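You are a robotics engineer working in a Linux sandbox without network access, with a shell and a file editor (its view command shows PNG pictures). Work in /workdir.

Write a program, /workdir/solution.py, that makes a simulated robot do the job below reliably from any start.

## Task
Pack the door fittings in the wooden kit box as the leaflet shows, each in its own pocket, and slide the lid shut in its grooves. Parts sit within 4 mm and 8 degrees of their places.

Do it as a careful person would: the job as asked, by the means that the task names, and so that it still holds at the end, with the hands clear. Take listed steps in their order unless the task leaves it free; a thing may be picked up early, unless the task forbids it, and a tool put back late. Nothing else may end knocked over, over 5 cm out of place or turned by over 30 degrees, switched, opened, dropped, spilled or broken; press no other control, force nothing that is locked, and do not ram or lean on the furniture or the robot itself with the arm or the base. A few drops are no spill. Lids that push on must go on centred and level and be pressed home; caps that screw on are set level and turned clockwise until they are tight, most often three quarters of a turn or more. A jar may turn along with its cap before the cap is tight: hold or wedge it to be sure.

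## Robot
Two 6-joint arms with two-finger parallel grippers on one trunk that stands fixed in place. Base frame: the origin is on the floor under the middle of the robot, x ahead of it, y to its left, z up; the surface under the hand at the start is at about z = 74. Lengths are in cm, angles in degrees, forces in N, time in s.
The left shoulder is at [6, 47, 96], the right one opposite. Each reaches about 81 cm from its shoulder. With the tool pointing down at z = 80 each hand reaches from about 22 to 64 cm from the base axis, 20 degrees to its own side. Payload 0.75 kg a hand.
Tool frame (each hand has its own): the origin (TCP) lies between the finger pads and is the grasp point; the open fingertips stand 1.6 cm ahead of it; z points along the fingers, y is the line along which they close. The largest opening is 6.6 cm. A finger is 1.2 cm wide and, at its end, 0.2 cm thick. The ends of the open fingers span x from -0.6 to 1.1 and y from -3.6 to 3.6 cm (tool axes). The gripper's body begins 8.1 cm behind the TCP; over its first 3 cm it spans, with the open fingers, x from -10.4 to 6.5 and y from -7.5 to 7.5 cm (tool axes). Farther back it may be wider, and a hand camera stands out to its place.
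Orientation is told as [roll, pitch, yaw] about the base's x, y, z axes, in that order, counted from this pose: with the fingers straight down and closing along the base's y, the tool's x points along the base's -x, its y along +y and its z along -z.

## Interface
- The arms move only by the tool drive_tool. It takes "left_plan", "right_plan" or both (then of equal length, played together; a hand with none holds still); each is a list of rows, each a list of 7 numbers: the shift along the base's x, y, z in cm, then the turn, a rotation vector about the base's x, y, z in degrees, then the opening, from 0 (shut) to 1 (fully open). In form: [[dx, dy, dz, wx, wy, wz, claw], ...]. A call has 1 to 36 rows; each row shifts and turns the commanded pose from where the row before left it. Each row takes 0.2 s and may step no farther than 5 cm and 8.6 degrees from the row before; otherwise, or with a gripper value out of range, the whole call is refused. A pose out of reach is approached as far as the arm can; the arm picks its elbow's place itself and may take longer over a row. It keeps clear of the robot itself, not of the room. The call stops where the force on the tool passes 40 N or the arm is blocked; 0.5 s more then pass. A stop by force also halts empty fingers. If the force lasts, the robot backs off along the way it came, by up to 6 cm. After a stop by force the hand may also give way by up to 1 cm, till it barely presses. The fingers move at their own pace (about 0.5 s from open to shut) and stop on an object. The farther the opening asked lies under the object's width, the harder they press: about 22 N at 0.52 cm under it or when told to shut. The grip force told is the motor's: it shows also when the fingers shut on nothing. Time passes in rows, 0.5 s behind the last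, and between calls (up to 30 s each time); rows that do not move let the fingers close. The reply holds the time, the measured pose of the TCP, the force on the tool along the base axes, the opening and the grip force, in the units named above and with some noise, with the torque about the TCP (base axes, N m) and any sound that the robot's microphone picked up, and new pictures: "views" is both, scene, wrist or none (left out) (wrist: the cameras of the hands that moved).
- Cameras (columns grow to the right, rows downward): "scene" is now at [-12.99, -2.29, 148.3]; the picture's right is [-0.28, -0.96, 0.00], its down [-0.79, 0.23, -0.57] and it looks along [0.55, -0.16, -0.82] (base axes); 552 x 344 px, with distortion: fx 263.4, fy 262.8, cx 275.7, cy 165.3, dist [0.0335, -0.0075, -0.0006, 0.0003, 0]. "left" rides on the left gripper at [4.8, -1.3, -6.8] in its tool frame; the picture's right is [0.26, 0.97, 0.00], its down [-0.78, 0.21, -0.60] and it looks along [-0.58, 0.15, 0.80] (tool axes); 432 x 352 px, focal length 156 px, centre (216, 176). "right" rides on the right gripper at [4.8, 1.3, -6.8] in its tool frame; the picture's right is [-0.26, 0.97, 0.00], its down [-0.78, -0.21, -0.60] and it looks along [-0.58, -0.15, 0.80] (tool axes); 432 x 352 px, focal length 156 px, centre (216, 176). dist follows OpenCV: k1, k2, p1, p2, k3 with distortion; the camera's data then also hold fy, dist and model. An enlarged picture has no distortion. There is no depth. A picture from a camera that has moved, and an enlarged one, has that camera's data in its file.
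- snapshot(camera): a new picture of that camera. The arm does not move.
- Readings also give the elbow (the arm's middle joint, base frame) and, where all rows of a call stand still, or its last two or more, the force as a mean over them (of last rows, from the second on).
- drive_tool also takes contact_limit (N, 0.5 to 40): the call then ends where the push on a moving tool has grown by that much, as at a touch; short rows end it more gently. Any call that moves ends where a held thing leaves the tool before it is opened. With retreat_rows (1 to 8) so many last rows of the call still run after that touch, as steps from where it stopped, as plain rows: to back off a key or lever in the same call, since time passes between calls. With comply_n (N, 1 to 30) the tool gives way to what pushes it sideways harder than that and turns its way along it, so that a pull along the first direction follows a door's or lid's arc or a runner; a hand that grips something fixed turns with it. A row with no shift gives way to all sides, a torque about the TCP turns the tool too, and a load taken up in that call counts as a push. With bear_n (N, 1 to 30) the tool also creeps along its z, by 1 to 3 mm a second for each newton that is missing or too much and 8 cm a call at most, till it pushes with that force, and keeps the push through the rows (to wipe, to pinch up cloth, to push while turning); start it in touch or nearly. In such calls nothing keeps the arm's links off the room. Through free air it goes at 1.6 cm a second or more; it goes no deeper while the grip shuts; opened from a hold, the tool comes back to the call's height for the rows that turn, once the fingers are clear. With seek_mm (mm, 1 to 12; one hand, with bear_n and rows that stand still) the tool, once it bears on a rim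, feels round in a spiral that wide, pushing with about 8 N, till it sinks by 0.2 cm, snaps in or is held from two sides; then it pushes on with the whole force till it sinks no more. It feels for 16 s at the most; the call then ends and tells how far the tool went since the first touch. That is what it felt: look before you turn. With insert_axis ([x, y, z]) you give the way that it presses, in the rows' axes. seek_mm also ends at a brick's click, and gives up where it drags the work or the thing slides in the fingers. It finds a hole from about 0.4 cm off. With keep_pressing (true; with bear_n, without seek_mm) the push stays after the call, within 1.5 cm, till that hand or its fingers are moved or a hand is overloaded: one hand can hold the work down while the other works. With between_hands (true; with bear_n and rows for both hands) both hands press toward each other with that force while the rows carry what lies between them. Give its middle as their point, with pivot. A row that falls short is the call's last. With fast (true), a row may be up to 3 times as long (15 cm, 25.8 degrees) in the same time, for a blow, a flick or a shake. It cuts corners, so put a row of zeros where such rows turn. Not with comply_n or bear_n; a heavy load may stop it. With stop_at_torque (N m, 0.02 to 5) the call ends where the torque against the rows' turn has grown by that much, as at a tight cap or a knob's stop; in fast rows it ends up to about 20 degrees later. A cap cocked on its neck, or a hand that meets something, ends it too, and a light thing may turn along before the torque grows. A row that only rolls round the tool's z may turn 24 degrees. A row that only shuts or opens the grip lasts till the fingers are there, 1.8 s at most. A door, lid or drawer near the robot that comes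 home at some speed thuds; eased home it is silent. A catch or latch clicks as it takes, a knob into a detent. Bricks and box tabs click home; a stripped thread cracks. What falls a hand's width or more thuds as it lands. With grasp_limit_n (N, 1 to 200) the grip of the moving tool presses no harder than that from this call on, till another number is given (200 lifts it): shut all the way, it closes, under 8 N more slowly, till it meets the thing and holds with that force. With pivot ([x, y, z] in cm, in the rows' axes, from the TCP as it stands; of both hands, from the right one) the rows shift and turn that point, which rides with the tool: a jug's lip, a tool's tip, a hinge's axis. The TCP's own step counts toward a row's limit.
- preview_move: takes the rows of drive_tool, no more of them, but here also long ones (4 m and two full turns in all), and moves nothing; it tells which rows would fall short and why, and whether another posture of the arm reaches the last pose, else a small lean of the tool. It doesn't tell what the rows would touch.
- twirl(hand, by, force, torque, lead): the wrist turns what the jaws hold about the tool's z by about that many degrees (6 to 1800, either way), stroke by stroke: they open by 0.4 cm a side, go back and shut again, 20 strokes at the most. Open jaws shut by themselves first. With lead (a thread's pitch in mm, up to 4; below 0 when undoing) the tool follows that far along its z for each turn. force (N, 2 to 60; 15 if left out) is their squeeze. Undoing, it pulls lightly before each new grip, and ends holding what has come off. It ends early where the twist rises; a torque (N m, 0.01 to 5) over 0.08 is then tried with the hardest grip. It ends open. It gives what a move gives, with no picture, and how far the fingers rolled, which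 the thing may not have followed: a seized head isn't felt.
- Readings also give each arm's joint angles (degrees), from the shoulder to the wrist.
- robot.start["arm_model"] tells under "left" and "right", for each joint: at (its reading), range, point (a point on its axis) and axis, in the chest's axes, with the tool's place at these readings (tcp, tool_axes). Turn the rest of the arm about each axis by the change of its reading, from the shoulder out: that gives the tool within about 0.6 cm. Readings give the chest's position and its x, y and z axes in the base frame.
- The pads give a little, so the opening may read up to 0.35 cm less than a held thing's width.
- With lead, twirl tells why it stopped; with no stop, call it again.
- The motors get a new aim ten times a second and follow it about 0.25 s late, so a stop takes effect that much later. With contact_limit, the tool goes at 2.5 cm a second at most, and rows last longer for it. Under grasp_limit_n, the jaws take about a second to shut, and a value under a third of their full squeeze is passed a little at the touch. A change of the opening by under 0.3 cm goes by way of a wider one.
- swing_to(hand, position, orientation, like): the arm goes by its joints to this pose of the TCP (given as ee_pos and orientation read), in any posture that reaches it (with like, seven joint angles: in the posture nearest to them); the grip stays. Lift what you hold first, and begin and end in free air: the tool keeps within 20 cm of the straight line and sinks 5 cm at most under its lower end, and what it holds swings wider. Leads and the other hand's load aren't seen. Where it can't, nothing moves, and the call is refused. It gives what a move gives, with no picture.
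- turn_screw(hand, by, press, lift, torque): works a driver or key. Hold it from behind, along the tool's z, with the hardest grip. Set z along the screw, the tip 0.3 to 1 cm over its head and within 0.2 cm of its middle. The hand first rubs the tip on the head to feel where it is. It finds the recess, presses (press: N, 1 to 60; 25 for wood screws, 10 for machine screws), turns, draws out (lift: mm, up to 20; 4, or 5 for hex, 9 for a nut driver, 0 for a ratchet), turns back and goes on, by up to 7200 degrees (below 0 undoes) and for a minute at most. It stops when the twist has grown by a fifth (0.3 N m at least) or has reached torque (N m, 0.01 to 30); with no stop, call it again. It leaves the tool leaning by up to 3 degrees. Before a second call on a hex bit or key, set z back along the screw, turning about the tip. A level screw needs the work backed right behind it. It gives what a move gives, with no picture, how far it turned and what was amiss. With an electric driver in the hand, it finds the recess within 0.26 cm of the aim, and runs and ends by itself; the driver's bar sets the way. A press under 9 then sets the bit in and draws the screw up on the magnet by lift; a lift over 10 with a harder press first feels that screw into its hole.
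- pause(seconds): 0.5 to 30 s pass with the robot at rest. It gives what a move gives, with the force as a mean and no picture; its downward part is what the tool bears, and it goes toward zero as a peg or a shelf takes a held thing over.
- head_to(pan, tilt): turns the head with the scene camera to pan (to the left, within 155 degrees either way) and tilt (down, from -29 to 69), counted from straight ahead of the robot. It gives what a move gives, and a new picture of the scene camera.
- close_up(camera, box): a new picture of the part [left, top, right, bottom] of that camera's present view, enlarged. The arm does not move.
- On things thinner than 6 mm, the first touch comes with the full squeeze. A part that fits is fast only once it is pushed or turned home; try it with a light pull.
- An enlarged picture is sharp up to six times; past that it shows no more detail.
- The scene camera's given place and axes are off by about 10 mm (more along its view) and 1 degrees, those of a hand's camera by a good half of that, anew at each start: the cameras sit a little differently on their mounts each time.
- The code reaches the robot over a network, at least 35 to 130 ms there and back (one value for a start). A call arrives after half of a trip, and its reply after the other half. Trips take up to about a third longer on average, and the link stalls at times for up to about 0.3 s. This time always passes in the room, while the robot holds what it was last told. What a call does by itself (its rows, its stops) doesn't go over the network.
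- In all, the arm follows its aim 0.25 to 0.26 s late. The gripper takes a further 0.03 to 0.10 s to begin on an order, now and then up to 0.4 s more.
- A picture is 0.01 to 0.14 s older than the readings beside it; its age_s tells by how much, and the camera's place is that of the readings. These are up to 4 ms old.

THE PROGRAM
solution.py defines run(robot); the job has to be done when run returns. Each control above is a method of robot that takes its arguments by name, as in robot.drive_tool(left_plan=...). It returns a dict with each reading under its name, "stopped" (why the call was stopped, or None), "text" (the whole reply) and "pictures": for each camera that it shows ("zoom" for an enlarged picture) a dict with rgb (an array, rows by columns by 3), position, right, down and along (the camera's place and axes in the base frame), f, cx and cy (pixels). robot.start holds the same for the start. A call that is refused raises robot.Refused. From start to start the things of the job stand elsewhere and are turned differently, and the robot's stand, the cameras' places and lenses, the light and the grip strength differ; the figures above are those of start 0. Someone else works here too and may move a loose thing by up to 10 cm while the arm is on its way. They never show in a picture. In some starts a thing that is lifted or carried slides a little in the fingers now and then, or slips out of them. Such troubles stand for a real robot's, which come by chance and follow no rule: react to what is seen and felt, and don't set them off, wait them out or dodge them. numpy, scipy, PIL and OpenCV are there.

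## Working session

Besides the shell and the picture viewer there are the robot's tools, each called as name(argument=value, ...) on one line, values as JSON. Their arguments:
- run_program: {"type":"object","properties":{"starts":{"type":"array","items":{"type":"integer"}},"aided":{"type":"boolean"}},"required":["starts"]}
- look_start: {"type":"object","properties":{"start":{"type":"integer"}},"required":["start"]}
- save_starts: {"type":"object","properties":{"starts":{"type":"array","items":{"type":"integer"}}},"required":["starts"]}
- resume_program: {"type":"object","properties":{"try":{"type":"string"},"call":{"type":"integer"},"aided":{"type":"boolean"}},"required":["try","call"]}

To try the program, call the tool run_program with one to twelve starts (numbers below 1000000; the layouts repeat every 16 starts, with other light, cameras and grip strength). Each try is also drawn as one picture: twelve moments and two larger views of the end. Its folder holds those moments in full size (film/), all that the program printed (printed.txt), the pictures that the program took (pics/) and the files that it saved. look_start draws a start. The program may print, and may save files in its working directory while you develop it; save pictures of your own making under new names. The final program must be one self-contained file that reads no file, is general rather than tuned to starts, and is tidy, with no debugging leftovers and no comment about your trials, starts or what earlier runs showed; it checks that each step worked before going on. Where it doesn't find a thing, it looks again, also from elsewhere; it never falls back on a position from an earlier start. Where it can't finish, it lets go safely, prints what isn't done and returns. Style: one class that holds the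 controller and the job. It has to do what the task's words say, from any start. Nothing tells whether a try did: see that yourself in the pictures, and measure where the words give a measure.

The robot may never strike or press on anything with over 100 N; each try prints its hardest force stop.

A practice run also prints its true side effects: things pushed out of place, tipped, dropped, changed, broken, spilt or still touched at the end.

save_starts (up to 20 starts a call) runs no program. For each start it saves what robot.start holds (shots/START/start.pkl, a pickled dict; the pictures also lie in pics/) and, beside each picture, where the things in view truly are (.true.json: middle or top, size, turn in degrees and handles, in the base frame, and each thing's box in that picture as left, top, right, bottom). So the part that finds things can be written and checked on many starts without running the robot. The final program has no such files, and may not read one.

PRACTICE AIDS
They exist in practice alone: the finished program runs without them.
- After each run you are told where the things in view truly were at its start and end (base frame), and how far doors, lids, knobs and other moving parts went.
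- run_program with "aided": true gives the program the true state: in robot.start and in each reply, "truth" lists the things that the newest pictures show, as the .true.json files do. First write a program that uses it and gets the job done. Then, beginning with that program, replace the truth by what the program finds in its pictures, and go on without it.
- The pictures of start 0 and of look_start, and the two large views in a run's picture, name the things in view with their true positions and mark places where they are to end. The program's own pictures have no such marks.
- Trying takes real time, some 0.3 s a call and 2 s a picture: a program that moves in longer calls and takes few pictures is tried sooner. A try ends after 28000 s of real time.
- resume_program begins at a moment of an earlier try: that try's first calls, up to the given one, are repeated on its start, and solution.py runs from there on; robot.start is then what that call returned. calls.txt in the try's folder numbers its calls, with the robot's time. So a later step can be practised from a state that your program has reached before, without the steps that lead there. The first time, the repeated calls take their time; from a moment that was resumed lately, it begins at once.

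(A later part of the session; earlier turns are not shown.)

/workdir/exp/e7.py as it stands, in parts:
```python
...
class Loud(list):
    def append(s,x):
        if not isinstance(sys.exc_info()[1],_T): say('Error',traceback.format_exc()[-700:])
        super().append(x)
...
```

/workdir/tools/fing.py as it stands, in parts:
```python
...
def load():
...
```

```bash
cd /workdir && cat src/k_job.py
```

```text
    # ------------------------------------------------------------ making room

    def gaps(self, area):
        """How far each thing on the table, but the box, lies outside an area."""
        def outside(points, others):
            hull = cv2.convexHull(others[:, :2].astype(np.float32))
            return -max(cv2.pointPolygonTest(hull, point, True) for point in points[:, :2].tolist())

        return {thing: min(outside(thing.corners, area), outside(area, thing.corners))
                for thing in self.things if thing.kind is not BOX and thing.seat is None}

    def station(self, x, best_y, movable=()):
        """Where the box should stand at a distance from the robot, and the ground that it sweeps on its way."""
        box, stations = self.box, []
        for y in box.place[1] + np.arange(-20.0, 14.1):
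            goal = flat(x, y, TABLE_Z, 90 * np.sign(yaw_of(box.pose)))
            swept = np.vstack([carry(box.pose, block(-14.6, 14.6, -9, 9, 0, 1)),
                               carry(goal, block(-15, 15, -9.4, 9.4, 0, 1))])
            cost = (y - best_y) ** 2 / 16
            for thing, room in self.gaps(swept).items():
                if thing.kind.small:
                    cost += np.clip(2 - room, 0, 1.5) + 3 * (room < 0.6)
                elif thing not in movable:
                    cost += np.clip(2 - room, 0, 1.5) + 100 * (room < -0.5)
            stations.append((cost, goal, swept))
        return min(stations, key=lambda station: station[0])[1:]

    def packing_station(self):
        """The station at which both arms reach into the box."""
        xs = np.arange(10, 60, 0.25)
        x = xs[self.inland().at(np.c_[xs, 0 * xs + self.box.place[1]]) > 8.5][0]
        return self.station(max(x, 35.0), -2 * np.sign(yaw_of(self.box.pose)), [self.lid] * (self.stand is None))

    def lid_spot(self, barred):
        """The pose in which the lid lies safely on the table, outside an area and with few parts in its way."""
        parts = [thing for thing in self.things if thing.kind.small and thing.seat is None]
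        room, inland = self.elbow_room(parts + [self.lid], [barred]), self.inland()
        board = np.stack(np.meshgrid(np.linspace(-14.4, 14.4, 21), np.linspace(-8.9, 8.9, 13), 0), -1).reshape(-1, 3)
        middles = np.stack(np.meshgrid(np.arange(26, 48, 0.5), np.arange(-62, -15, 0.5), TABLE_Z), -1).reshape(-1, 3)
        middles, spots = middles[inland.at(middles) > 5], []
        for yaw in range(-180, 0, 6):
            axes = rot((0, 0, yaw))
            gaps = room.at(middles[:, None] + board @ axes.T).min(1)
            costs = (1.5 * np.maximum(2 - gaps, 0) + 100 * (gaps < 0.8) + abs(yaw + 90) / 90
                     + 0.7 * np.maximum(8 - inland.at(middles), 0)
                     + 0.5 * np.maximum(self.border - 12 - middles[:, 1], 0))
            for part in parts:
                gaps = norm(np.maximum(np.abs((part.place - middles) @ axes)[:, :2] - (14.45, 8.9), 0))
                costs += np.clip(part.kind.radius + 2.5 - gaps, 0, 1.7) + 2 * (gaps < part.kind.radius + 0.8)
            spots.append((costs.min(), flat(*middles[costs.argmin()], yaw)))
        cost, spot = min(spots, key=lambda spot: spot[0])
        if cost > 100:
            raise Trouble('there is no room for the lid')
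        return spot

    def shift_box(self, goal):
        """Slides the box over the table by its nearer wall, aiming a little beyond the goal since the arm gives."""
        for attempt in range(5):
            miss = gap(goal, self.box.pose)
            if (np.abs(miss[[0, 1, 5]]) < (1.5, 2.5, 3.5 + 1.5 * attempt)).all():
                return
            give = np.array([0.5, 0.5, 0, 0, 0, 5 if norm(miss[:2]) < 4 else 0])
            beyond = nudged(goal, np.clip(miss, -give, give))
            arm = self.take(self.box, self.site(self.box, [goal], half=32)).arm
            self.follow(arm, self.line(arm, shifted(beyond @ inv(arm.held), 0.1 * UP), 1.5), free=False)
            self.let_go(arm, look=True)
            self.move_box(self.box.pose)
            self.find_box(arm, self.look(arm), 3)
        raise Trouble('the box does not come along')

    def make_room(self):
        """Moves the parts that are in the way, sets the lid aside and draws the box within reach of both arms."""
        for _ in range(10):
            station, swept = self.packing_station()
            aside = self.gaps(swept)[self.lid] > (0.3 if self.stand is None else -0.5)
            spot = self.lid.pose if aside else self.lid_spot(swept)
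            areas = [swept, carry(spot, LID.shape.corners)]
            blockers = [thing for area in areas[:2 - aside] for thing, room in self.gaps(area).items()
                        if thing.kind.small and room < 0.6]
            if blockers:
                self.move_aside(blockers[0], areas)
            elif not aside:
                move = self.take(self.lid, self.site(self.lid, [spot], half=32))
                self.set_down(move.arm, move.goal)
            else:
                self.shift_box(station)
                self.stand = station
                return self.survey()
        raise Trouble('there is no room to draw the box near')

    # ------------------------------------------------------------ packing

    def find_box(self, arm, wide, doubt=1.0):
        """The box as a hand's camera sees it."""
        seen = self.sight(arm, self.box, wide, doubt)
        self.move_box(seen)
        return seen

    def aim_at(self, arm, seat, doubt=0.3):
        """Looks at the box and the load. Returns the tool's pose for the part seated, and the height to let go at."""
        thing, wide = arm.load, self.look(arm)
        seen = self.find_box(arm, wide, doubt)
        self.check_grip(arm, wide)
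        goals, lifts = self.box.pose @ seat @ thing.kind.turns, (0.0, 0.15, 0.3, 0.45)
        goals = goals[turned_by(goals, thing.pose) < turned_by(goals, thing.pose).min() + 20]
        site = Site([arm], np.array([[shifted(goal, lift * UP) for goal in goals] for lift in lifts]),
                    inv(arm.held)[None], np.array([arm.opening]), self.ground(thing, goals[0, :3, 3], 16))
        usable = np.flatnonzero(np.isfinite(site.costs[0, :, 0]))
        if not len(usable):
            raise Trouble(f'the {thing.kind.name} lies badly in the fingers')
        lift = lifts[usable[0]]
        return seen @ inv(self.box.pose) @ shifted(site.pose(0, usable[0], 0), -lift * UP) @ inv(arm.held), lift

    def hover(self, arm, tool, height):
        """Brings the tool down to a height over a pose, and takes a picture."""
        low = shifted(tool, UP * height)
        start = shifted(arm.pose, UP * max(low[2, 3] + 0.7 - arm.pose[2, 3], 0))
        above = arm.raised(shifted(low, UP * (start[2, 3] - low[2, 3])), 0)
        legs = [self.line(arm, start, 1.5)] if start[2, 3] > arm.pose[2, 3] else []
        self.follow(arm, np.vstack(legs + [self.line(arm, above, 2.0, start), self.line(arm, low, 1.2, above)]),
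                    look=True)

    def sink(self, arm, tool, rim, lowest):
        """Lowers the load from just over the rim, in steps so short that it never presses hard. Tells if it got in."""
        over = shifted(tool, UP * (rim + 0.15))
        path = [self.line(arm, over, 0.8), self.line(arm, shifted(over, -0.45 * UP), 0.6, over)]
        self.follow(arm, np.vstack(path), free=False)
        before, height = rim + 0.04, arm.pose[2, 3] - tool[2, 3]
        if arm.load.kind is SCREW:
            self.shove(arm, -0.55 * UP)
            self.rub_in(arm)
            return arm.pose[2, 3] - tool[2, 3] < lowest + 0.3
        while before - height > 0.12 and height > lowest + 0.15:
            self.shove(arm, -UP * min(0.35 if height > rim - 0.25 else 0.6, height - lowest + 0.12))
            before, height = height, arm.pose[2, 3] - tool[2, 3]
        return height < min(lowest + 0.3, rim - 0.4)

    def rub_in(self, arm):
        """Slides a screw to and fro in its slot with a light push, so that its head drops into the pocket."""
        along = unit((arm.pose @ arm.held)[:3, 1] * [1, 1, 0])
        poses = [arm.pose] + [shifted(arm.pose, way * along - 0.35 * UP) for way in (-0.5, 0.55, -0.05)]
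        self.follow(arm, np.vstack([self.line(arm, b, 0.4, a) for a, b in zip(poses, poses[1:])]), free=False)

    @staticmethod
    def sits(kind, pose, seat, lift=0.0):
        """Whether a part at a pose in the box is down in its pocket."""
        top, due = (carry(each, kind.shape.corners)[:, 2].max() for each in (pose, seat))
        return top < due + lift + 0.4 and norm(pose[:2, 3] - seat[:2, 3]) < 0.4

    def insert(self, arm, seat, goal):
        """Lowers the load into its pocket. Where it lands on the rim, it is lifted and aimed anew."""
        thing = arm.load
        rim = FOAM_TOP - carry(seat, thing.kind.shape.corners)[:, 2].min()
        self.travel(arm, self.aloft(arm, goal @ inv(arm.held)), look=True)
        tool, lift = self.aim_at(arm, seat, 1.0)
        belief = Chart((-0.3, -0.3), (0.3, 0.3), 0.02, 0)
        spots = belief.spots()
        belief.values = 1 / (1 + (norm(spots) / 0.12) ** 2) ** 2
        for _ in range(6 if thing.kind is SCREW else 14):
            chances = ndimage.gaussian_filter(belief.values, 4)
            offset = np.r_[spots[np.unravel_index(chances.argmax(), chances.shape)], 0]
            self.hover(arm, shifted(tool, offset), rim + 0.35)
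            tool, lift = self.aim_at(arm, seat)
            if self.sink(arm, shifted(tool, offset), rim, lift):
                wide = self.look(arm)
                seen = self.find_box(arm, wide, 0.6)
                self.check_grip(arm, wide)
                if self.sits(thing.kind, inv(seen) @ thing.pose, seat, lift):
                    return
                self.hover(arm, arm.pose, rim + 0.8)
                tool, lift = self.aim_at(arm, seat)
            else:
                landed = (arm.pose @ arm.held)[:2, 3] - (tool @ arm.held)[:2, 3]
                belief.values *= 1 - 0.7 * np.exp(-(norm(spots - landed) / 0.07) ** 2)
        raise Trouble(f'the {thing.kind.name} does not find its pocket')

    def side_view(self, arm, seat):
        """The tool's pose, swung about a screw's slot till a head that rides on the rim would show beside it."""
        slot = self.box.pose @ seat
        aside, _, above = carry(inv(slot), arm.camera[:3, 3])
        swings = np.array((28, -28) if seat[0, 3] > SCREW_SPOTS[0] else (28,)) - heading((above, aside))
        tools = [self.aloft(arm, slot @ frame(axes=rot((0, swing, 0))) @ inv(slot) @ arm.pose) for swing in swings]
        return arm.raised(min(tools, key=arm.strain), 0)

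    @staticmethod
    def judge_screw(view, due, others, leeway):
        """Fits a screw in its slot, with its head on either rim, and on the foam. Tells if it shows where it is due."""
        fits = []
        for along, up, pitch, sizes in ((0, 0, 0, (0.06, 0.06, 0.08, 1, 0.01, 1)),
                                        (-0.3, 0.32, -5.5, (0.08, 0.25, 0.08, 1, 0.01, 2)),
                                        (0.3, 0.3, -4.5, (0.08, 0.25, 0.08, 1, 0.01, 2)),
                                        (0, 0.62, -2.2, (0.5, 0.5, 0.1, 1.5, 0.01, 5))):
            guess = due @ frame((0, along, up), rot((pitch, 0, 0)))
            fits.append(Fit([view], SCREW.shape, guess, spread_about(guess, guess, sizes), others))
        best = max(fits, key=lambda fit: fit.share)
        eye, ends = carry(inv(due), view.pose[:3, 3]), np.array([(0, -3, 0), (0, 3, 0)])
        rays = carry(inv(due) @ best.pose, ends) - eye
        misses = np.abs(eye - rays * eye[2] / rays[:, 2:] - ends)
        return best, (misses < leeway * np.array([0.2, 0.27, 1])).all() and best.share < fits[0].share + 0.13 * leeway

    def inspect(self, arm, thing, seat):
        """Measures how a part lies in the box, and takes note of whether it is in its seat."""
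        kind = thing.kind
        if kind is SCREW:
            self.travel(arm, self.side_view(arm, seat), opening=6.6, look=True)
        wide = self.look(arm)
        seen = self.find_box(arm, wide, 0.7)
        correction, due = seen @ inv(self.box.pose), seen @ seat
        view = self.look_closer(arm, wide, due[:3, 3], 2.2 if kind is SCREW else 3)
        others = self.backdrop(arm, thing, correction)
        if kind is SCREW:
            fit, seated = self.judge_screw(view, due, others, 1 + 0.15 * max(thing.snags - 1, 0))
        else:
            free = np.r_[np.ones(3), np.arange(3) != kind.axis] + 0.01
            fit = self.match(view, kind, due, [spread_about(due, due, free * sizes) for sizes in (
                (0.06, 0.06, 0.08, 1, 1, 1), (0.3, 0.3, 0.6, 12, 12, 4))], others, lead=0.2)
            seated = self.sits(kind, inv(seen) @ fit.pose, seat)
        thing.seat, thing.pose = None, inv(correction) @ fit.pose
        if fit.share < (0.3 if kind.shape.shiny else 0.42):
            self.miss(thing, thing.place)
            raise Trouble(f'the {kind.name} is not in its pocket')
        if seated:
            thing.seat, thing.pose = seat, self.box.pose @ seat
        thing.snags += not seated

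    def astray(self):
        """The parts that lie in the box but not in their pockets."""
        return [thing for thing in self.things if thing.kind.small and thing.seat is None
                and (np.abs(carry(inv(self.box.pose), thing.place)[:2]) < (14.5, 9)).all()]

    def next_part(self, kind, end):
        """The part of a kind to be packed next: one that lies astray in the box, or else the handiest."""
        if not any(thing.kind is kind and thing.seat is None for thing in self.things):
            self.search(kind)
        loose = [thing for thing in self.things if thing.kind is kind and thing.seat is None]
        if not loose:
            self.refuted.clear()
            raise Trouble(f'a {kind.name} is not to be found')
        astray = [thing for thing in self.astray() if thing.kind is kind]
        return min(astray or loose, key=lambda thing: self.plan(thing, end).cost)

    def pack(self, kind, seat):
        """Puts one part in its pocket."""
        for _ in range(8):
            if any(thing.seat is seat for thing in self.things):
                return
            if (np.abs(gap(self.stand, self.box.pose)[[0, 1, 5]]) > (2.5, 4, 8)).any():
                self.make_room()
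            for thing in self.astray():
                if thing.kind is not kind:
                    self.move_aside(thing)
            end = self.site(Thing(kind, seat), [self.box.pose @ seat], fussy=2.0)
            thing = self.next_part(kind, end)
            end = self.site(thing, [self.box.pose @ seat], fussy=2.0 + 3 * thing.snags)
            stages = self.stages(thing) if self.plan(thing, end).cost > 1.5 * Move.REGRIP else ()
            move = self.take(thing, end, stages)
            arm = move.arm
            if move.final:
                self.insert(arm, seat, move.goal)
                self.let_go(arm, look=kind is not SCREW)
                self.inspect(arm, thing, seat)
            else:
                self.set_down(arm, move.goal)
        raise Trouble(f'the {kind.name} does not go into its pocket')

    def check_packing(self):
        """Looks into the box from the head, and with a hand's camera at each part that does not seem to be seated."""
        for arm in self.arms:
            self.park(arm)
        view = self.watch(self.box.corners)
        self.measure(view, self.box, (0.7, 0.7, 0.01, 0.01, 0.01, 1.5))
        self.move_box(self.box.pose)
        for thing in [thing for thing in self.things if thing.seat is not None]:
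            fit = Fit([view], thing.kind.shape, thing.pose, (0.07, 0.07, 0.07, 0.5, 0.5, 0.5), self.surroundings(thing))
            if fit.share < 0.55 or not self.sits(thing.kind, inv(self.box.pose) @ fit.pose, thing.seat):
                move = self.plan(thing, self.site(thing, [thing.pose]))
                self.park(self.other(move.arm))
                self.travel(move.arm, self.aloft(move.arm, move.start @ move.grip), opening=6.6, look=True)
                self.inspect(move.arm, thing, thing.seat)

    def empty_seats(self):
        return [(kind, seat) for kind, seat in SEATS if not any(thing.seat is seat for thing in self.things)]
```

```bash
cd /workdir && cat src/l_closing.py src/z_run.py; cat tools/fitv.py; cat tools/cl.py; cat tools/tr.py; python3 tools/tr.py 032_start57 lid | head -20
```

```text
    # ------------------------------------------------------------ closing

    def lid_in_box(self):
        """The lid's pose in the box."""
        local = inv(self.box.pose) @ self.lid.pose
        return local if local[0, 0] > 0 else local @ LID.turns[1]

    def nose(self):
        """Where the middle of the lid's nose is: aside of, behind and above the middle of the ledge's front edge."""
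        return carry(self.lid_in_box(), (0, 8.9, 0)) - (0, -9.4, LEDGE)

    def nosing(self, depth, rise=0.0, dip=0.0, aside=0.0, skew=0.0):
        """The lid's pose with its nose at a depth and aside, its middle risen over the ledge, dipped and skewed."""
        axes = rot((0, 0, skew)) @ rot((-dip, 0, 0))
        return self.box.pose @ frame((*((aside, depth - 9.4) - 8.9 * axes[:2, 1]), LEDGE + rise), axes)

    def watch_lid(self):
        """Measures the lid and the box in one view of the scene camera."""
        lid = self.lid
        if lid.seat is not None:
            lid.pose = self.nosing(self.nose()[1])
        view = self.watch(np.vstack([self.box.corners, lid.corners]))
        tilt = 0.3 if lid.seat is None else 0.01
        self.measure(view, lid, (0.4, 0.4, 0.02, tilt, tilt, 0.6))
        self.measure(view, self.box, (0.8, 0.5, 0.01, 0.01, 0.01, 1.2))
        if lid.seat is not None:
            lid.seat = self.lid_in_box()
        self.move_box(self.box.pose)

    def lead_lid(self, arm, *goals, free=False):
        """Leads the lid through poses, and measures where it has got to. Tells whether its nose came along."""
        held = inv(self.box.pose @ self.lid_in_box()) @ arm.pose
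        tools = [arm.pose] + [goal @ held for goal in goals]
        depth = carry(inv(self.box.pose) @ goals[-1], (0, 8.9, 0))[1] + 9.4
        self.follow(arm, np.vstack([self.line(arm, b, 1.2, a) for a, b in zip(tools, tools[1:])]), free=free)
        self.lid.pose = arm.pose @ arm.held
        self.watch_lid()
        return self.nose()[1] > depth - 0.5

    def thread_lid(self, arm):
        """Takes the lid's nose over the ledge, one corner first, lowers it there and leads it into the grooves."""
        for side, rise in ((1, 0.55), (-1, 0.55), (1, 0.8), (-1, 0.3), (1, 0.3), (-1, 0.8)):
            self.check_grip(arm, self.look(arm))
            self.watch_lid()
            self.lead_lid(arm, self.nosing(-1.5, rise, 0, -0.35 * side, 4 * side), free=True)
            over = self.lead_lid(arm, self.nosing(-1.2, rise, 0, -0.35 * side, 4 * side),
                                 self.nosing(0.4, rise, 0, -0.35 * side, 4 * side),
                                 self.nosing(0.4, rise, 0, 0.5 * side, 4 * side), self.nosing(1.7, rise, 0, 0.3 * side))
            inward = self.nosing(1.7, 0.3, 4), self.nosing(3.4, 0.3, 4), self.nosing(4.8, 0.1, 1)
            if over and self.lead_lid(arm, *inward):
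                aside, _, height = self.nose()
                if abs(aside) < 0.4 and height < 0.45:
                    self.lid.seat = self.lid_in_box()
                    return
            self.lead_lid(arm, self.nosing(min(self.nose()[1], 1.7), max(self.nose()[2], 0.2)), self.nosing(-1.5, rise))
        raise Trouble('the lid does not find its grooves')

    def close_lid(self):
        """Pushes the box away till the lid has room to go in, and slides the lid shut."""
        for _ in range(4):
            lid = self.lid
            if lid.seat is None:
                self.shift_box(self.station(49 if yaw_of(self.box.pose) < 0 else self.box.place[0], -9)[0])
            else:
                with self.or_missing(lid):
                    self.watch_lid()
                if self.nose()[1] > LID_HOME - 0.3 and abs(self.nose()[0]) < 0.4:
                    return
            end = self.site(lid, [self.nosing(-1.5, 0.9)] * (lid.seat is None) + [self.nosing(LID_HOME)], half=32)
            end.costs = end.costs.sum(1, keepdims=True)
            move = self.take(lid, end)
            arm = move.arm
            if lid.seat is None:
                self.travel(arm, move.goal @ inv(arm.held), look=True)
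                self.thread_lid(arm)
            else:
                self.watch_lid()
            for depth in (11, LID_HOME + 0.25):
                if self.nose()[1] < depth and not self.lead_lid(arm, self.nosing(depth)) and depth < LID_HOME:
                    raise Trouble('the lid sticks in its grooves')
            self.let_go(arm)
            self.park(arm)
        raise Trouble('the lid does not shut')

    # ------------------------------------------------------------ the job

    def work(self):
        """Does the job. Tells whether it is done."""
        if self.persist(self.calibrate) and self.persist(self.make_room):
            for _ in range(3):
                for kind, seat in self.empty_seats():
                    self.persist(self.pack, kind, seat)
                if self.persist(self.check_packing) and not self.empty_seats():
                    return self.persist(self.close_lid)
        return False

    def give_up(self):
        """Lets go of everything, takes the hands clear and tells what is not done."""
        for arm in self.arms:
            for step in (self.free_hand, self.park):
                with contextlib.suppress(*self.setbacks):
                    step(arm)
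        kinds = [kind for kind, _ in self.empty_seats()]
        lacking = ', '.join(f'{kinds.count(kind)} x {kind.name}' for kind in dict.fromkeys(kinds)) or 'nothing'
        print(f'Not done: the lid is not shut. Still to be packed: {lacking}.')
        if self.mishaps:
            print(f'Last trouble: {self.mishaps[-1]}.')


def run(robot):
    packer = KitPacker(robot)
    if packer.work():
        print('Done: all fittings are in their pockets and the lid is shut.')
    else:
        packer.give_up()
# usage: fitv.py cols scale run:tag ...   draws fits
exec(open('/workdir/tools/dev.py').read())
KINDS=[BOX,LID,RACK,SCREW,GUIDE,DISC,STOP,WAX,SPACER]
def shp(n): return KINDS[n].shape if isinstance(n,int) else HAND_BULK if n==-1 else FOREARM_BULK if n==-2 else PLATFORM if n==-3 else fingers_shape(n)
def loadfit(spec):
    r,t=spec.split(':'); f=sorted(glob.glob(f'/workdir/runs/{r}/dbg/{t}*.pkl'))[0]
    views,n,guess,spread,others,pose=pickle.load(open(f,'rb'))
    return [View(p,T) for p,T in views],shp(n),guess,spread,[(shp(a),b) for a,b in others],pose
if __name__=='__main__':
    ims=[]
    for spec in sys.argv[3:]:
        raw=spec.endswith('!'); spec=spec.rstrip('!')
        V,sh,guess,spread,others,pose=loadfit(spec)
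        ims.append(draw(V[-1],[] if raw else [(sh,pose,others)],float(sys.argv[2]),gain=float(os.environ.get('G',1.8))))
    mont(ims,int(sys.argv[1]))
# cl.py run:ck:over ... -> top view with clutter (red low, magenta tall), table (green), things (cyan)
import sys; A=sys.argv[1:]; sys.argv=sys.argv[:1]
exec(open('/workdir/tools/ck.py').read())
ims=[]
for a in A:
    r,c,o=a.split(':'); k=loadck(f'runs/{r}/dbg/ck{c}.pkl'); im,P=topimg(f'runs/{r}/dbg/over{o}.png',14,88,-100,54,.2); im=im.copy(); px=lambda p:(int((54-p[1])/.2),int((88-p[0])/.2))
    for m,col in ((k.clutter.at(P)>75,(0,0,255)),(k.clutter.at(P)>85,(255,0,255)),(k.table.at(P)>0,(0,255,0))):
        cv2.drawContours(im,cv2.findContours(m.astype(np.uint8),cv2.RETR_LIST,cv2.CHAIN_APPROX_NONE)[0],-1,col,1)
    for th in k.things: cv2.polylines(im,[cv2.convexHull(np.array([px(p) for p in th.corners]))],True,(255,255,0),1)
    ims.append(im)
mont(ims,min(len(ims),2))
# tr.py run name [thr] : true track of a thing through the calls
import pickle,sys,numpy as np
L=pickle.load(open(f'/workdir/runs/{sys.argv[1]}/dbg/log.pkl','rb')); last=None; thr=float(sys.argv[3]) if len(sys.argv)>3 else .5
for n,name,kw,r in L:
    for t in r.get('truth') or []:
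        if sys.argv[2] in t['name']:
            v=np.r_[t['centre'],t['yaw']/4,t['tilt']/4]
            if last is None or np.abs(v-last).max()>thr:
                s='left' if 'left_plan' in kw else 'right'
                print(n,name,t['centre'],t['yaw'],t['tilt'],'|',s,r.get(s+'_ee_pos'),r.get(s+'_opening'),r.get(s+'_wrist_force')); last=v
1 drive_tool [36.7, 5.4, 75.2] -90.0 0 | left [20.04, 48.07, 105.95] 6.6 [9.1, -0.8, 4.9]
41 drive_tool [40.7, -14.1, 78.6] -83.0 23 | right [34.82, -29.96, 87.37] 0.0 [-8.0, -3.3, -0.7]
52 drive_tool [41.4, -13.5, 78.7] -81.0 24 | right [42.08, -13.95, 81.14] 3.87 [-3.2, -3.5, 0.5]
```

```bash
cd /workdir && ls runs/032_start58/dbg | grep -E 'ck|over.*png' | tr '\n' ' '; grep -vE '  fit |search .* lacking 0|settle' runs/032_start58/out.txt | cut -c1-230 | sed -n '/^\[2[23][0-9] /,$p' | head -70; python3 tools/tr.py 032_start58 'twin hanger leaflet' 0.3
```

```text
ck103.pkl ck120.pkl ck137.pkl ck164.pkl ck184.pkl ck200.pkl ck222.pkl ck233.pkl ck247.pkl ck261.pkl ck275.pkl ck292.pkl ck318.pkl ck34.pkl ck347.pkl ck371.pkl ck390.pkl ck404.pkl ck428.pkl ck442.pkl ck456.pkl ck470.pkl ck487.pkl ck502.pkl ck516.pkl ck53.pkl ck530.pkl ck547.pkl ck561.pkl ck69.pkl ck86.pkl over233.png over247.png over261.png over275.png over292.png over34.png over404.png over442.png over456.png over470.png over487.png over501.png over516.png over53.png over530.png over547.png over561.png over575.png over69.png over8.png [222 518]   sits True [ 0.03 -0.08 -0.22] 0
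[222 518]   inspect track stop seated True TRUE [-0.   -0.05 -0.05] yaw 0 tilt 0
[222 518] CK 222 pack
[224 524] TROUBLE the track stop is not where it was in ['pack', 'take', 'examine', 'sight']
[233 544] stock lid:0.2 box:0.3 spacer:0.2 spacer:0.3 pot:0.1 spacer:0.4 spacer:0.3 stop:0.2 lacking []
[233 544]   recover 
[233 544] CK 233 pack
[233 544] TROUBLE there is no way to grip the track stop in ['persist', 'pack', 'pack', 'take']
[238 562] TROUBLE there is no way to touch the track stop in ['g', 'drag', 'g', 'plan_drag']
[247 579] stock lid:0.2 box:0.3 spacer:0.2 spacer:0.3 pot:0.1 spacer:0.4 spacer:0.3 stop:0.2 lacking []
[247 579]   recover 
[247 579] CK 247 pack
[247 579] TROUBLE there is no way to grip the track stop in ['persist', 'pack', 'pack', 'take']
[252 596] TROUBLE there is no way to touch the track stop in ['g', 'drag', 'g', 'plan_drag']
[261 614] stock lid:0.2 box:0.3 spacer:0.2 spacer:0.3 pot:0.1 spacer:0.4 spacer:0.3 stop:0.2 lacking []
[261 614]   recover 
[261 614] CK 261 pack
[261 614] TROUBLE there is no way to grip the track stop in ['persist', 'pack', 'pack', 'take']
[266 631] TROUBLE there is no way to touch the track stop in ['g', 'drag', 'g', 'plan_drag']
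[269 637]   search track stop lacking 1
[275 648] stock lid:0.2 box:0.3 spacer:0.2 spacer:0.3 pot:0.1 spacer:0.4 spacer:0.3 lacking [('track stop', 1)]
[275 648]   recover 
[275 648] CK 275 pack
[284 736]   search track stop lacking 1
[284 736] TROUBLE a track stop is not to be found in ['persist', 'pack', 'pack', 'next_part']
[292 748] stock lid:0.2 box:0.3 spacer:0.2 spacer:0.3 pot:0.1 spacer:0.4 spacer:0.3 stop:0.3 lacking []
[292 748]   recover 
[292 748] CK 292 pack
[296 778]   grip wax pot at [ 36.31 -11.93  76.3 ] right cost 1.4 tilt 0 final True op 3.8->1.95 held-plan [0.01 0.   0.03 0.   0.12 0.  ]
[303 798]   sink pot False 2 hover [-0.34  0.04] end [ 0.06 -0.01  1.04  0.08 -0.27 -0.12] rim 1.35 lift 0.0 [0.08] Fz 8.8 tilt 7
[306 803]   sink pot False 1 hover [-0.1  -0.22] end [ 0.13  0.17  1.44  0.05 -0.25 -0.13] rim 1.35 lift 0.0 [] Fz 3.7 tilt 6
[312 811]   sink pot True 4 hover [0.25 0.11] end [ 0.11  0.01  0.   -0.34  0.02  0.29] rim 1.35 lift 0.0 [1.25, 0.79, 0.33] Fz 8.0 tilt 3
[314 812]   sits True [-0.04  0.07 -0.03] 0
[318 817]   sits True [-0.01 -0.02 -0.06] 0
[318 817]   inspect wax pot seated True TRUE [ 0.01  0.08 -0.05] yaw 139 tilt 0
[318 817] CK 318 pack
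[324 836]   grip wall spacer at [36.72 25.54 75.91] left cost 3.5 tilt 19 final True op 4.3->2.53 held-plan [-0.09  0.    0.03  0.    0.28  0.  ]
[329 848]   sink spacer False 1 hover [-0.17  0.05] end [ 0.1  -0.16  1.33 -0.2  -0.11  0.12] rim 1.36 lift 0.0 [] Fz 5.9 tilt 0
[333 854]   sink spacer False 2 hover [-0.02  0.06] end [ 0.22 -0.21  1.25 -0.16 -0.66 -0.03] rim 1.36 lift 0.0 [0.02] Fz 12.1 tilt 0
[336 859]   sink spacer False 1 hover [0.03 0.1 ] end [ 0.13 -0.17  1.46 -0.41 -0.33 -0.2 ] rim 1.36 lift 0.0 [] Fz 3.2 tilt 1
[341 865]   sink spacer True 3 hover [-0.01 -0.19] end [-0.08 -0.04 -0.04  0.42 -0.14  0.03] rim 1.36 lift 0.0 [1.05, 0.52] Fz 4.8 tilt 0
[343 866]   sits True [ 0.03 -0.08 -0.  ] 0
[347 871]   sits True [ 0.01 -0.07 -0.04] 0
[347 871]   inspect wall spacer seated True TRUE [ 0.    0.01 -0.05] yaw -22 tilt 0
[347 871] CK 347 pack
[352 881]   grip wall spacer at [44.48 35.78 75.91] left cost 0.5 tilt 0 final True op 4.3->2.56 held-plan [-0.06  0.    0.06  0.    0.13  0.  ]
[357 891]   sink spacer False 1 hover [-0.4  -0.08] end [ 0.2  -0.11  1.32  0.03 -0.35 -0.48] rim 1.36 lift 0.0 [] Fz 10.2 tilt 1
[360 896]   sink spacer False 1 hover [-0.02 -0.  ] end [ 0.2  -0.03  1.31 -0.34 -0.11 -0.33] rim 1.36 lift 0.0 [] Fz 3.1 tilt 1
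[365 904]   sink spacer True 3 hover [ 0.38 -0.03] end [-0.09 -0.03  0.    0.21 -0.05  0.13] rim 1.36 lift 0.0 [1.09, 0.48] Fz 7.6 tilt 0
[367 904]   sits True [ 0.01 -0.12 -0.06] 0
[371 909]   sits True [-0.03 -0.08 -0.03] 0
[371 909]   inspect wall spacer seated True TRUE [ 0.01 -0.11 -0.05] yaw 76 tilt 0
[371 909] CK 371 pack
[376 919]   grip wall spacer at [43.78 29.28 75.91] left cost 0.4 tilt 0 final True op 4.3->2.53 held-plan [ 0.1   0.   -0.06  0.    0.15  0.  ]
[384 932]   sink spacer True 4 hover [ 0.03 -0.05] end [-0.04  0.14 -0.07 -0.1   0.33  0.48] rim 1.36 lift 0.0 [1.19, 0.84, 0.24] Fz 3.8 tilt 1
[386 933]   sits True [-0.12 -0.03 -0.07] 0
[390 937]   sits True [-0.09  0.   -0.08] 0
[390 937]   inspect wall spacer seated True TRUE [-0.1   0.06 -0.05] yaw 75 tilt 0
[390 937] CK 390 pack
[394 947]   grip wall spacer at [30.81 40.9  75.91] left cost 1.0 tilt 0 final True op 4.3->2.53 held-plan [0.02 0.   0.05 0.   0.18 0.  ]
[395 950]   STOP stopped in row 12 (left hand): the held thing left the tool; the commanded pose is now the measured one
[395 950] TROUBLE stopped in row 12 (left hand): the held thing left the tool; the commanded pose is now the measured one in ['insert', 'insert', 'travel', 'follow']
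[404 965] stock lid:0.2 box:0.2 stop:0.3 spacer:0.4 lacking []
[404 965]   recover 
[404 965] CK 404 pack
[408 977]   grip wall spacer at [30.44 41.49 75.91] left cost 1.2 tilt 0 final True op 4.3->2.5 held-plan [ 0.04  0.   -0.05  0.   -0.37  0.  ]
[414 989]   sink spacer False 2 hover [-0.08  0.2 ] end [-0.09 -0.21  1.24 -0.02 -0.02  0.02] rim 1.36 lift 0.0 [-0.01] Fz 9.2 tilt 2
[420 996]   sink spacer True 4 hover [-0.24 -0.09] end [ 0.04 -0.06 -0.04  0.13 -0.22  0.09] rim 1.36 lift 0.0 [1.18, 0.96, 0.51] Fz 7.1 tilt 1
[422 997]   sits True [ 0.01  0.08 -0.08] 0
[426 1002]   sits True [-0.01  0.03 -0.03] 0
```

```bash
cd /workdir && python3 tools/tr.py 032_start58 'leaflet' 100 | head; python3 - <<'E'
import pickle,numpy as np
L=pickle.load(open('/workdir/runs/032_start58/dbg/log.pkl','rb'))
seen={}
for n,name,kw,r in L:
    for t in r.get('truth') or []:
        if 'leaflet' in t['name'] or 'card' in t['name']:
            k=t['name']; v=(tuple(t.get('centre',t.get('top',[]))),t.get('yaw'),t.get('tilt'))
            if seen.get(k)!=v: print(n,name,t); seen[k]=v
    if r.get('stopped'): print(n,name,r['stopped'][:80],r.get('right_ee_pos'),r.get('right_orientation'),r.get('left_ee_pos'))
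print(sorted({t['name'] for n,name,kw,r in L for t in r.get('truth') or []}))
E
grep -vE '  fit |search .* lacking 0|settle' runs/032_start58/out.txt | cut -c1-200 | sed -n '/^\[42[8-9] /,$p' | grep -E 'TROUBLE|STOP|GAVE' | head -40; python3 tools/cl.py 032_start58:233:233
```

```text
40 drive_tool stopped in row 9 (right hand): the force on the tool passed its limit at 40 N (t [31.33, -33.92, 77.1] [-0.6, 20.7, -82.6] [20.3, 48.0, 106.13]
395 drive_tool stopped in row 12 (left hand): the held thing left the tool; the commanded pose  [-4.22, -85.69, 103.8] [0.4, -0.4, -108.4] [38.85, 31.4, 85.51]
['anti-jump disc', 'coach screw', 'floor guide', 'sliding lid', 'track stop', 'wall spacer', 'wax pot', 'wooden kit box']
[428 1008] TROUBLE there is no way to grip the track stop in ['persist', 'pack', 'pack', 'take']
[433 1023] TROUBLE there is no way to touch the track stop in ['g', 'drag', 'g', 'plan_drag']
[442 1040] TROUBLE there is no way to grip the track stop in ['persist', 'pack', 'pack', 'take']
[447 1057] TROUBLE there is no way to touch the track stop in ['g', 'drag', 'g', 'plan_drag']
[456 1074] TROUBLE there is no way to grip the track stop in ['persist', 'pack', 'pack', 'take']
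[461 1091] TROUBLE there is no way to touch the track stop in ['g', 'drag', 'g', 'plan_drag']
[479 1196] TROUBLE a track stop is not to be found in ['persist', 'pack', 'pack', 'next_part']
[487 1205] TROUBLE there is no way to grip the track stop in ['persist', 'pack', 'pack', 'take']
[492 1234] TROUBLE there is no way to touch the track stop in ['g', 'drag', 'g', 'plan_drag']
[502 1251] TROUBLE there is no way to grip the track stop in ['persist', 'pack', 'pack', 'take']
[507 1270] TROUBLE there is no way to touch the track stop in ['g', 'drag', 'g', 'plan_drag']
[516 1287] TROUBLE there is no way to grip the track stop in ['persist', 'pack', 'pack', 'take']
[521 1303] TROUBLE there is no way to touch the track stop in ['g', 'drag', 'g', 'plan_drag']
[539 1413] TROUBLE a track stop is not to be found in ['persist', 'pack', 'pack', 'next_part']
[547 1425] TROUBLE there is no way to grip the track stop in ['persist', 'pack', 'pack', 'take']
[552 1457] TROUBLE there is no way to touch the track stop in ['g', 'drag', 'g', 'plan_drag']
[561 1475] TROUBLE there is no way to grip the track stop in ['persist', 'pack', 'pack', 'take']
[566 1491] TROUBLE there is no way to touch the track stop in ['g', 'drag', 'g', 'plan_drag']
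[578 1517] GAVE UP
```

View /tmp/a.png

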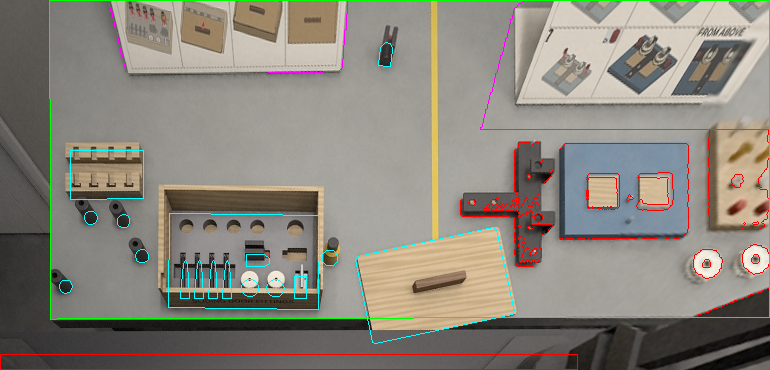

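```bash
cd /workdir && python3 - <<'E'
import cv2,numpy as np,glob
fs=sorted(glob.glob('runs/032_start58/dbg/over*.png'),key=lambda f:int(f.split('over')[1][:-4]))
ims=[]
for f in fs:
    im=cv2.imread(f)[120:460,760:1330]; im=cv2.resize(im,None,fx=.5,fy=.5,interpolation=cv2.INTER_AREA)
    cv2.putText(im,f.split('/')[-1],(3,14),0,.5,(0,255,255),1); ims.append(im)
while len(ims)%5: ims.append(0*ims[0])
cv2.imwrite('/tmp/a.png',np.vstack([np.hstack(ims[i:i+5]) for i in range(0,len(ims),5)]))
E
sed -n 1,183p src/e_arm.py | sed -n 1,125p
```

```text
# ---------------------------------------------------------------- arms

STILL = np.array([0.025, 0.05, 0.07, 0.1, 0.08, 0.15])


def spins(axis, angles):
    """Turns about one of the three axes, for an array of angles."""
    cos, sin = np.cos(np.radians(angles)), np.sin(np.radians(angles))
    i, j = (axis + 1) % 3, (axis + 2) % 3
    turns = np.zeros(np.shape(angles) + (3, 3))
    turns[..., axis, axis] = 1
    turns[..., i, i], turns[..., i, j], turns[..., j, i], turns[..., j, j] = cos, -sin, sin, cos
    return turns


class Arm:
    """The geometry of an arm, its state, and what has been learned of its errors.

    Its joints are the bearing, the rise of the upper arm, the bend of the elbow, and the roll,
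    bend and roll of the wrist. The true joints are the read ones plus offsets. A joint moves only
    when its aim leads it by sag plus or minus play, which is how the friction shows.
    """
    TOOL = np.array([[0.0, 0, 1], [0, 1, 0], [-1, 0, 0]])
    DOWN = np.diag([-1.0, 1, -1])

    def __init__(self, side, start):
        model = start['arm_model'][side]
        points = np.array(model['point'])
        self.side, self.sign = side, 1 if side == 'left' else -1
        self.shoulder = points[1] + start['chest position']
        self.upper, self.fore = norm(points[3] - points[1]), norm(points[5] - points[3])
        self.hand = norm(model['tcp'] - points[5])
        self.offsets = np.zeros(6)
        self.read(start)
        self.lowest_rise = self.joints[1] - (model['range'][1][1] - model['at'][1])
        self.aim, self.claw = self.joints + self.sag(self.joints), 1.0
        self.load, self.held, self.width = None, None, None
        self.told_mount = inv(self.pose) @ told_pose(start['pictures'][side])
        self.mount = self.told_mount

    def read(self, reply):
        axes = Rotation.from_euler('xyz', reply[self.side + '_orientation'], degrees=True).as_matrix()
        self.joints = self.inverse(frame(reply[self.side + '_ee_pos'], axes @ self.DOWN))
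        self.opening, self.force = reply[self.side + '_opening'], np.array(reply[self.side + '_wrist_force'])

    @property
    def pose(self):
        return self.forward(self.joints + self.offsets)

    @property
    def camera(self):
        return self.pose @ self.mount

    def skin(self, tool):
        """Points on the hand and on what it holds, with the tool at a pose."""
        load = [] if self.load is None else [carry(self.held, self.load.kind.shape.corners)]
        return carry(tool, np.vstack([hand_at(self.opening)] + load))

    def shapes(self):
        """Rough shapes and poses of the fingers, the hand and the forearm, to tell what they hide."""
        bearing, rise, elbow = (self.joints + self.offsets)[:3]
        fore = frame(carry(self.pose, -self.hand * UP), spins(2, bearing) @ spins(1, elbow - rise))
        return [(fingers_shape(self.opening), self.pose), (HAND_BULK, self.pose), (FOREARM_BULK, fore)]

    def forward(self, joints):
        bearing, rise, elbow, roll, bend, spin = np.moveaxis(joints, -1, 0)
        upper, fore = spins(2, bearing) @ spins(1, -rise), spins(2, bearing) @ spins(1, elbow - rise)
        hand = fore @ spins(0, roll) @ spins(1, bend) @ spins(0, spin)
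        poses = np.tile(np.eye(4), np.shape(bearing) + (1, 1))
        poses[..., :3, :3] = hand @ self.TOOL
        poses[..., :3, 3] = (self.shoulder + self.upper * upper[..., 0] + self.fore * fore[..., 0]
                             + self.hand * hand[..., 0])
        return poses

    def inverse(self, poses):
        """The joints for tool poses; a pose out of reach gives a straight elbow."""
        wrist = poses[..., :3, 3] - self.hand * poses[..., :3, 2] - self.shoulder
        bearing = np.degrees(np.arctan2(wrist[..., 1], wrist[..., 0]))
        elbow = np.arccos(np.clip((norm(wrist) ** 2 - self.upper ** 2 - self.fore ** 2)
                                  / (2 * self.upper * self.fore), -1, 1))
        rise = np.degrees(np.arctan2(wrist[..., 2], norm(wrist[..., :2]))
                          + np.arctan2(self.fore * np.sin(elbow), self.upper + self.fore * np.cos(elbow)))
        fore = spins(2, bearing) @ spins(1, np.degrees(elbow) - rise)
        hand = np.swapaxes(fore, -1, -2) @ poses[..., :3, :3] @ self.TOOL.T
        rest = np.degrees([elbow, np.arctan2(hand[..., 1, 0], -hand[..., 2, 0]),
                           np.arccos(np.clip(hand[..., 0, 0], -1, 1)),
                           np.arctan2(hand[..., 0, 1], hand[..., 0, 2])])
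        return np.stack([bearing, rise, *rest], -1)

    def strain(self, poses):
        """Zero for poses well within reach, one at the border of what may be asked, more beyond."""
        _, rise, elbow, roll, bend, spin = np.moveaxis(self.inverse(poses), -1, 0)
        return np.max([0 * rise, (45 - elbow) / 23, (elbow - 135) / 15, (self.lowest_rise + 7.3 - rise) / 6,
                       (np.abs(roll) - 50) / 50, (35 - bend) / 23, (bend - 108) / 12,
                       (np.abs(spin) - 140) / 25], axis=0)

    def raised(self, pose, height):
        """The pose lifted to at least a height, and drawn in as far as the reach asks."""
        pose = shifted(pose, UP * max(height - pose[2, 3], 0))
        wrist = pose[:3, 3] - self.hand * pose[:3, 2] - self.shoulder
        reach = np.sqrt((0.982 * (self.upper + self.fore)) ** 2 - wrist[2] ** 2)
        return shifted(pose, unit(wrist * [1, 1, 0]) * min(reach - norm(wrist[:2]), 0))

    @staticmethod
    def sag(joints):
        upper, fore = np.cos(np.radians([joints[1], joints[1] - joints[2]]))
        return np.array([0, 1.1 * upper + 0.45 * fore, -0.45 * fore, 0, 0, 0])

    @staticmethod
    def play(joints):
        return np.array([0.11, 0.85 + 0.35 * np.cos(np.radians(joints[1])), 0.42, 0.16, 0.18, 0.15])

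    def reckon_aim(self, ways):
        """Infers the aim, which drifts, from where the free joints rest after being pushed the given ways."""
        middle, play = self.joints + self.sag(self.joints), self.play(self.joints)
        self.aim = np.where(ways, middle + ways * play, np.clip(self.aim, middle - play, middle + play))


def tool_axes(yaw, lean=0.0):
    """The tool pointing down, turned by yaw; a lean above zero tips the hand towards its camera."""
    return rot((0, 0, yaw)) @ rot((0, -lean, 0)) @ Arm.DOWN
```

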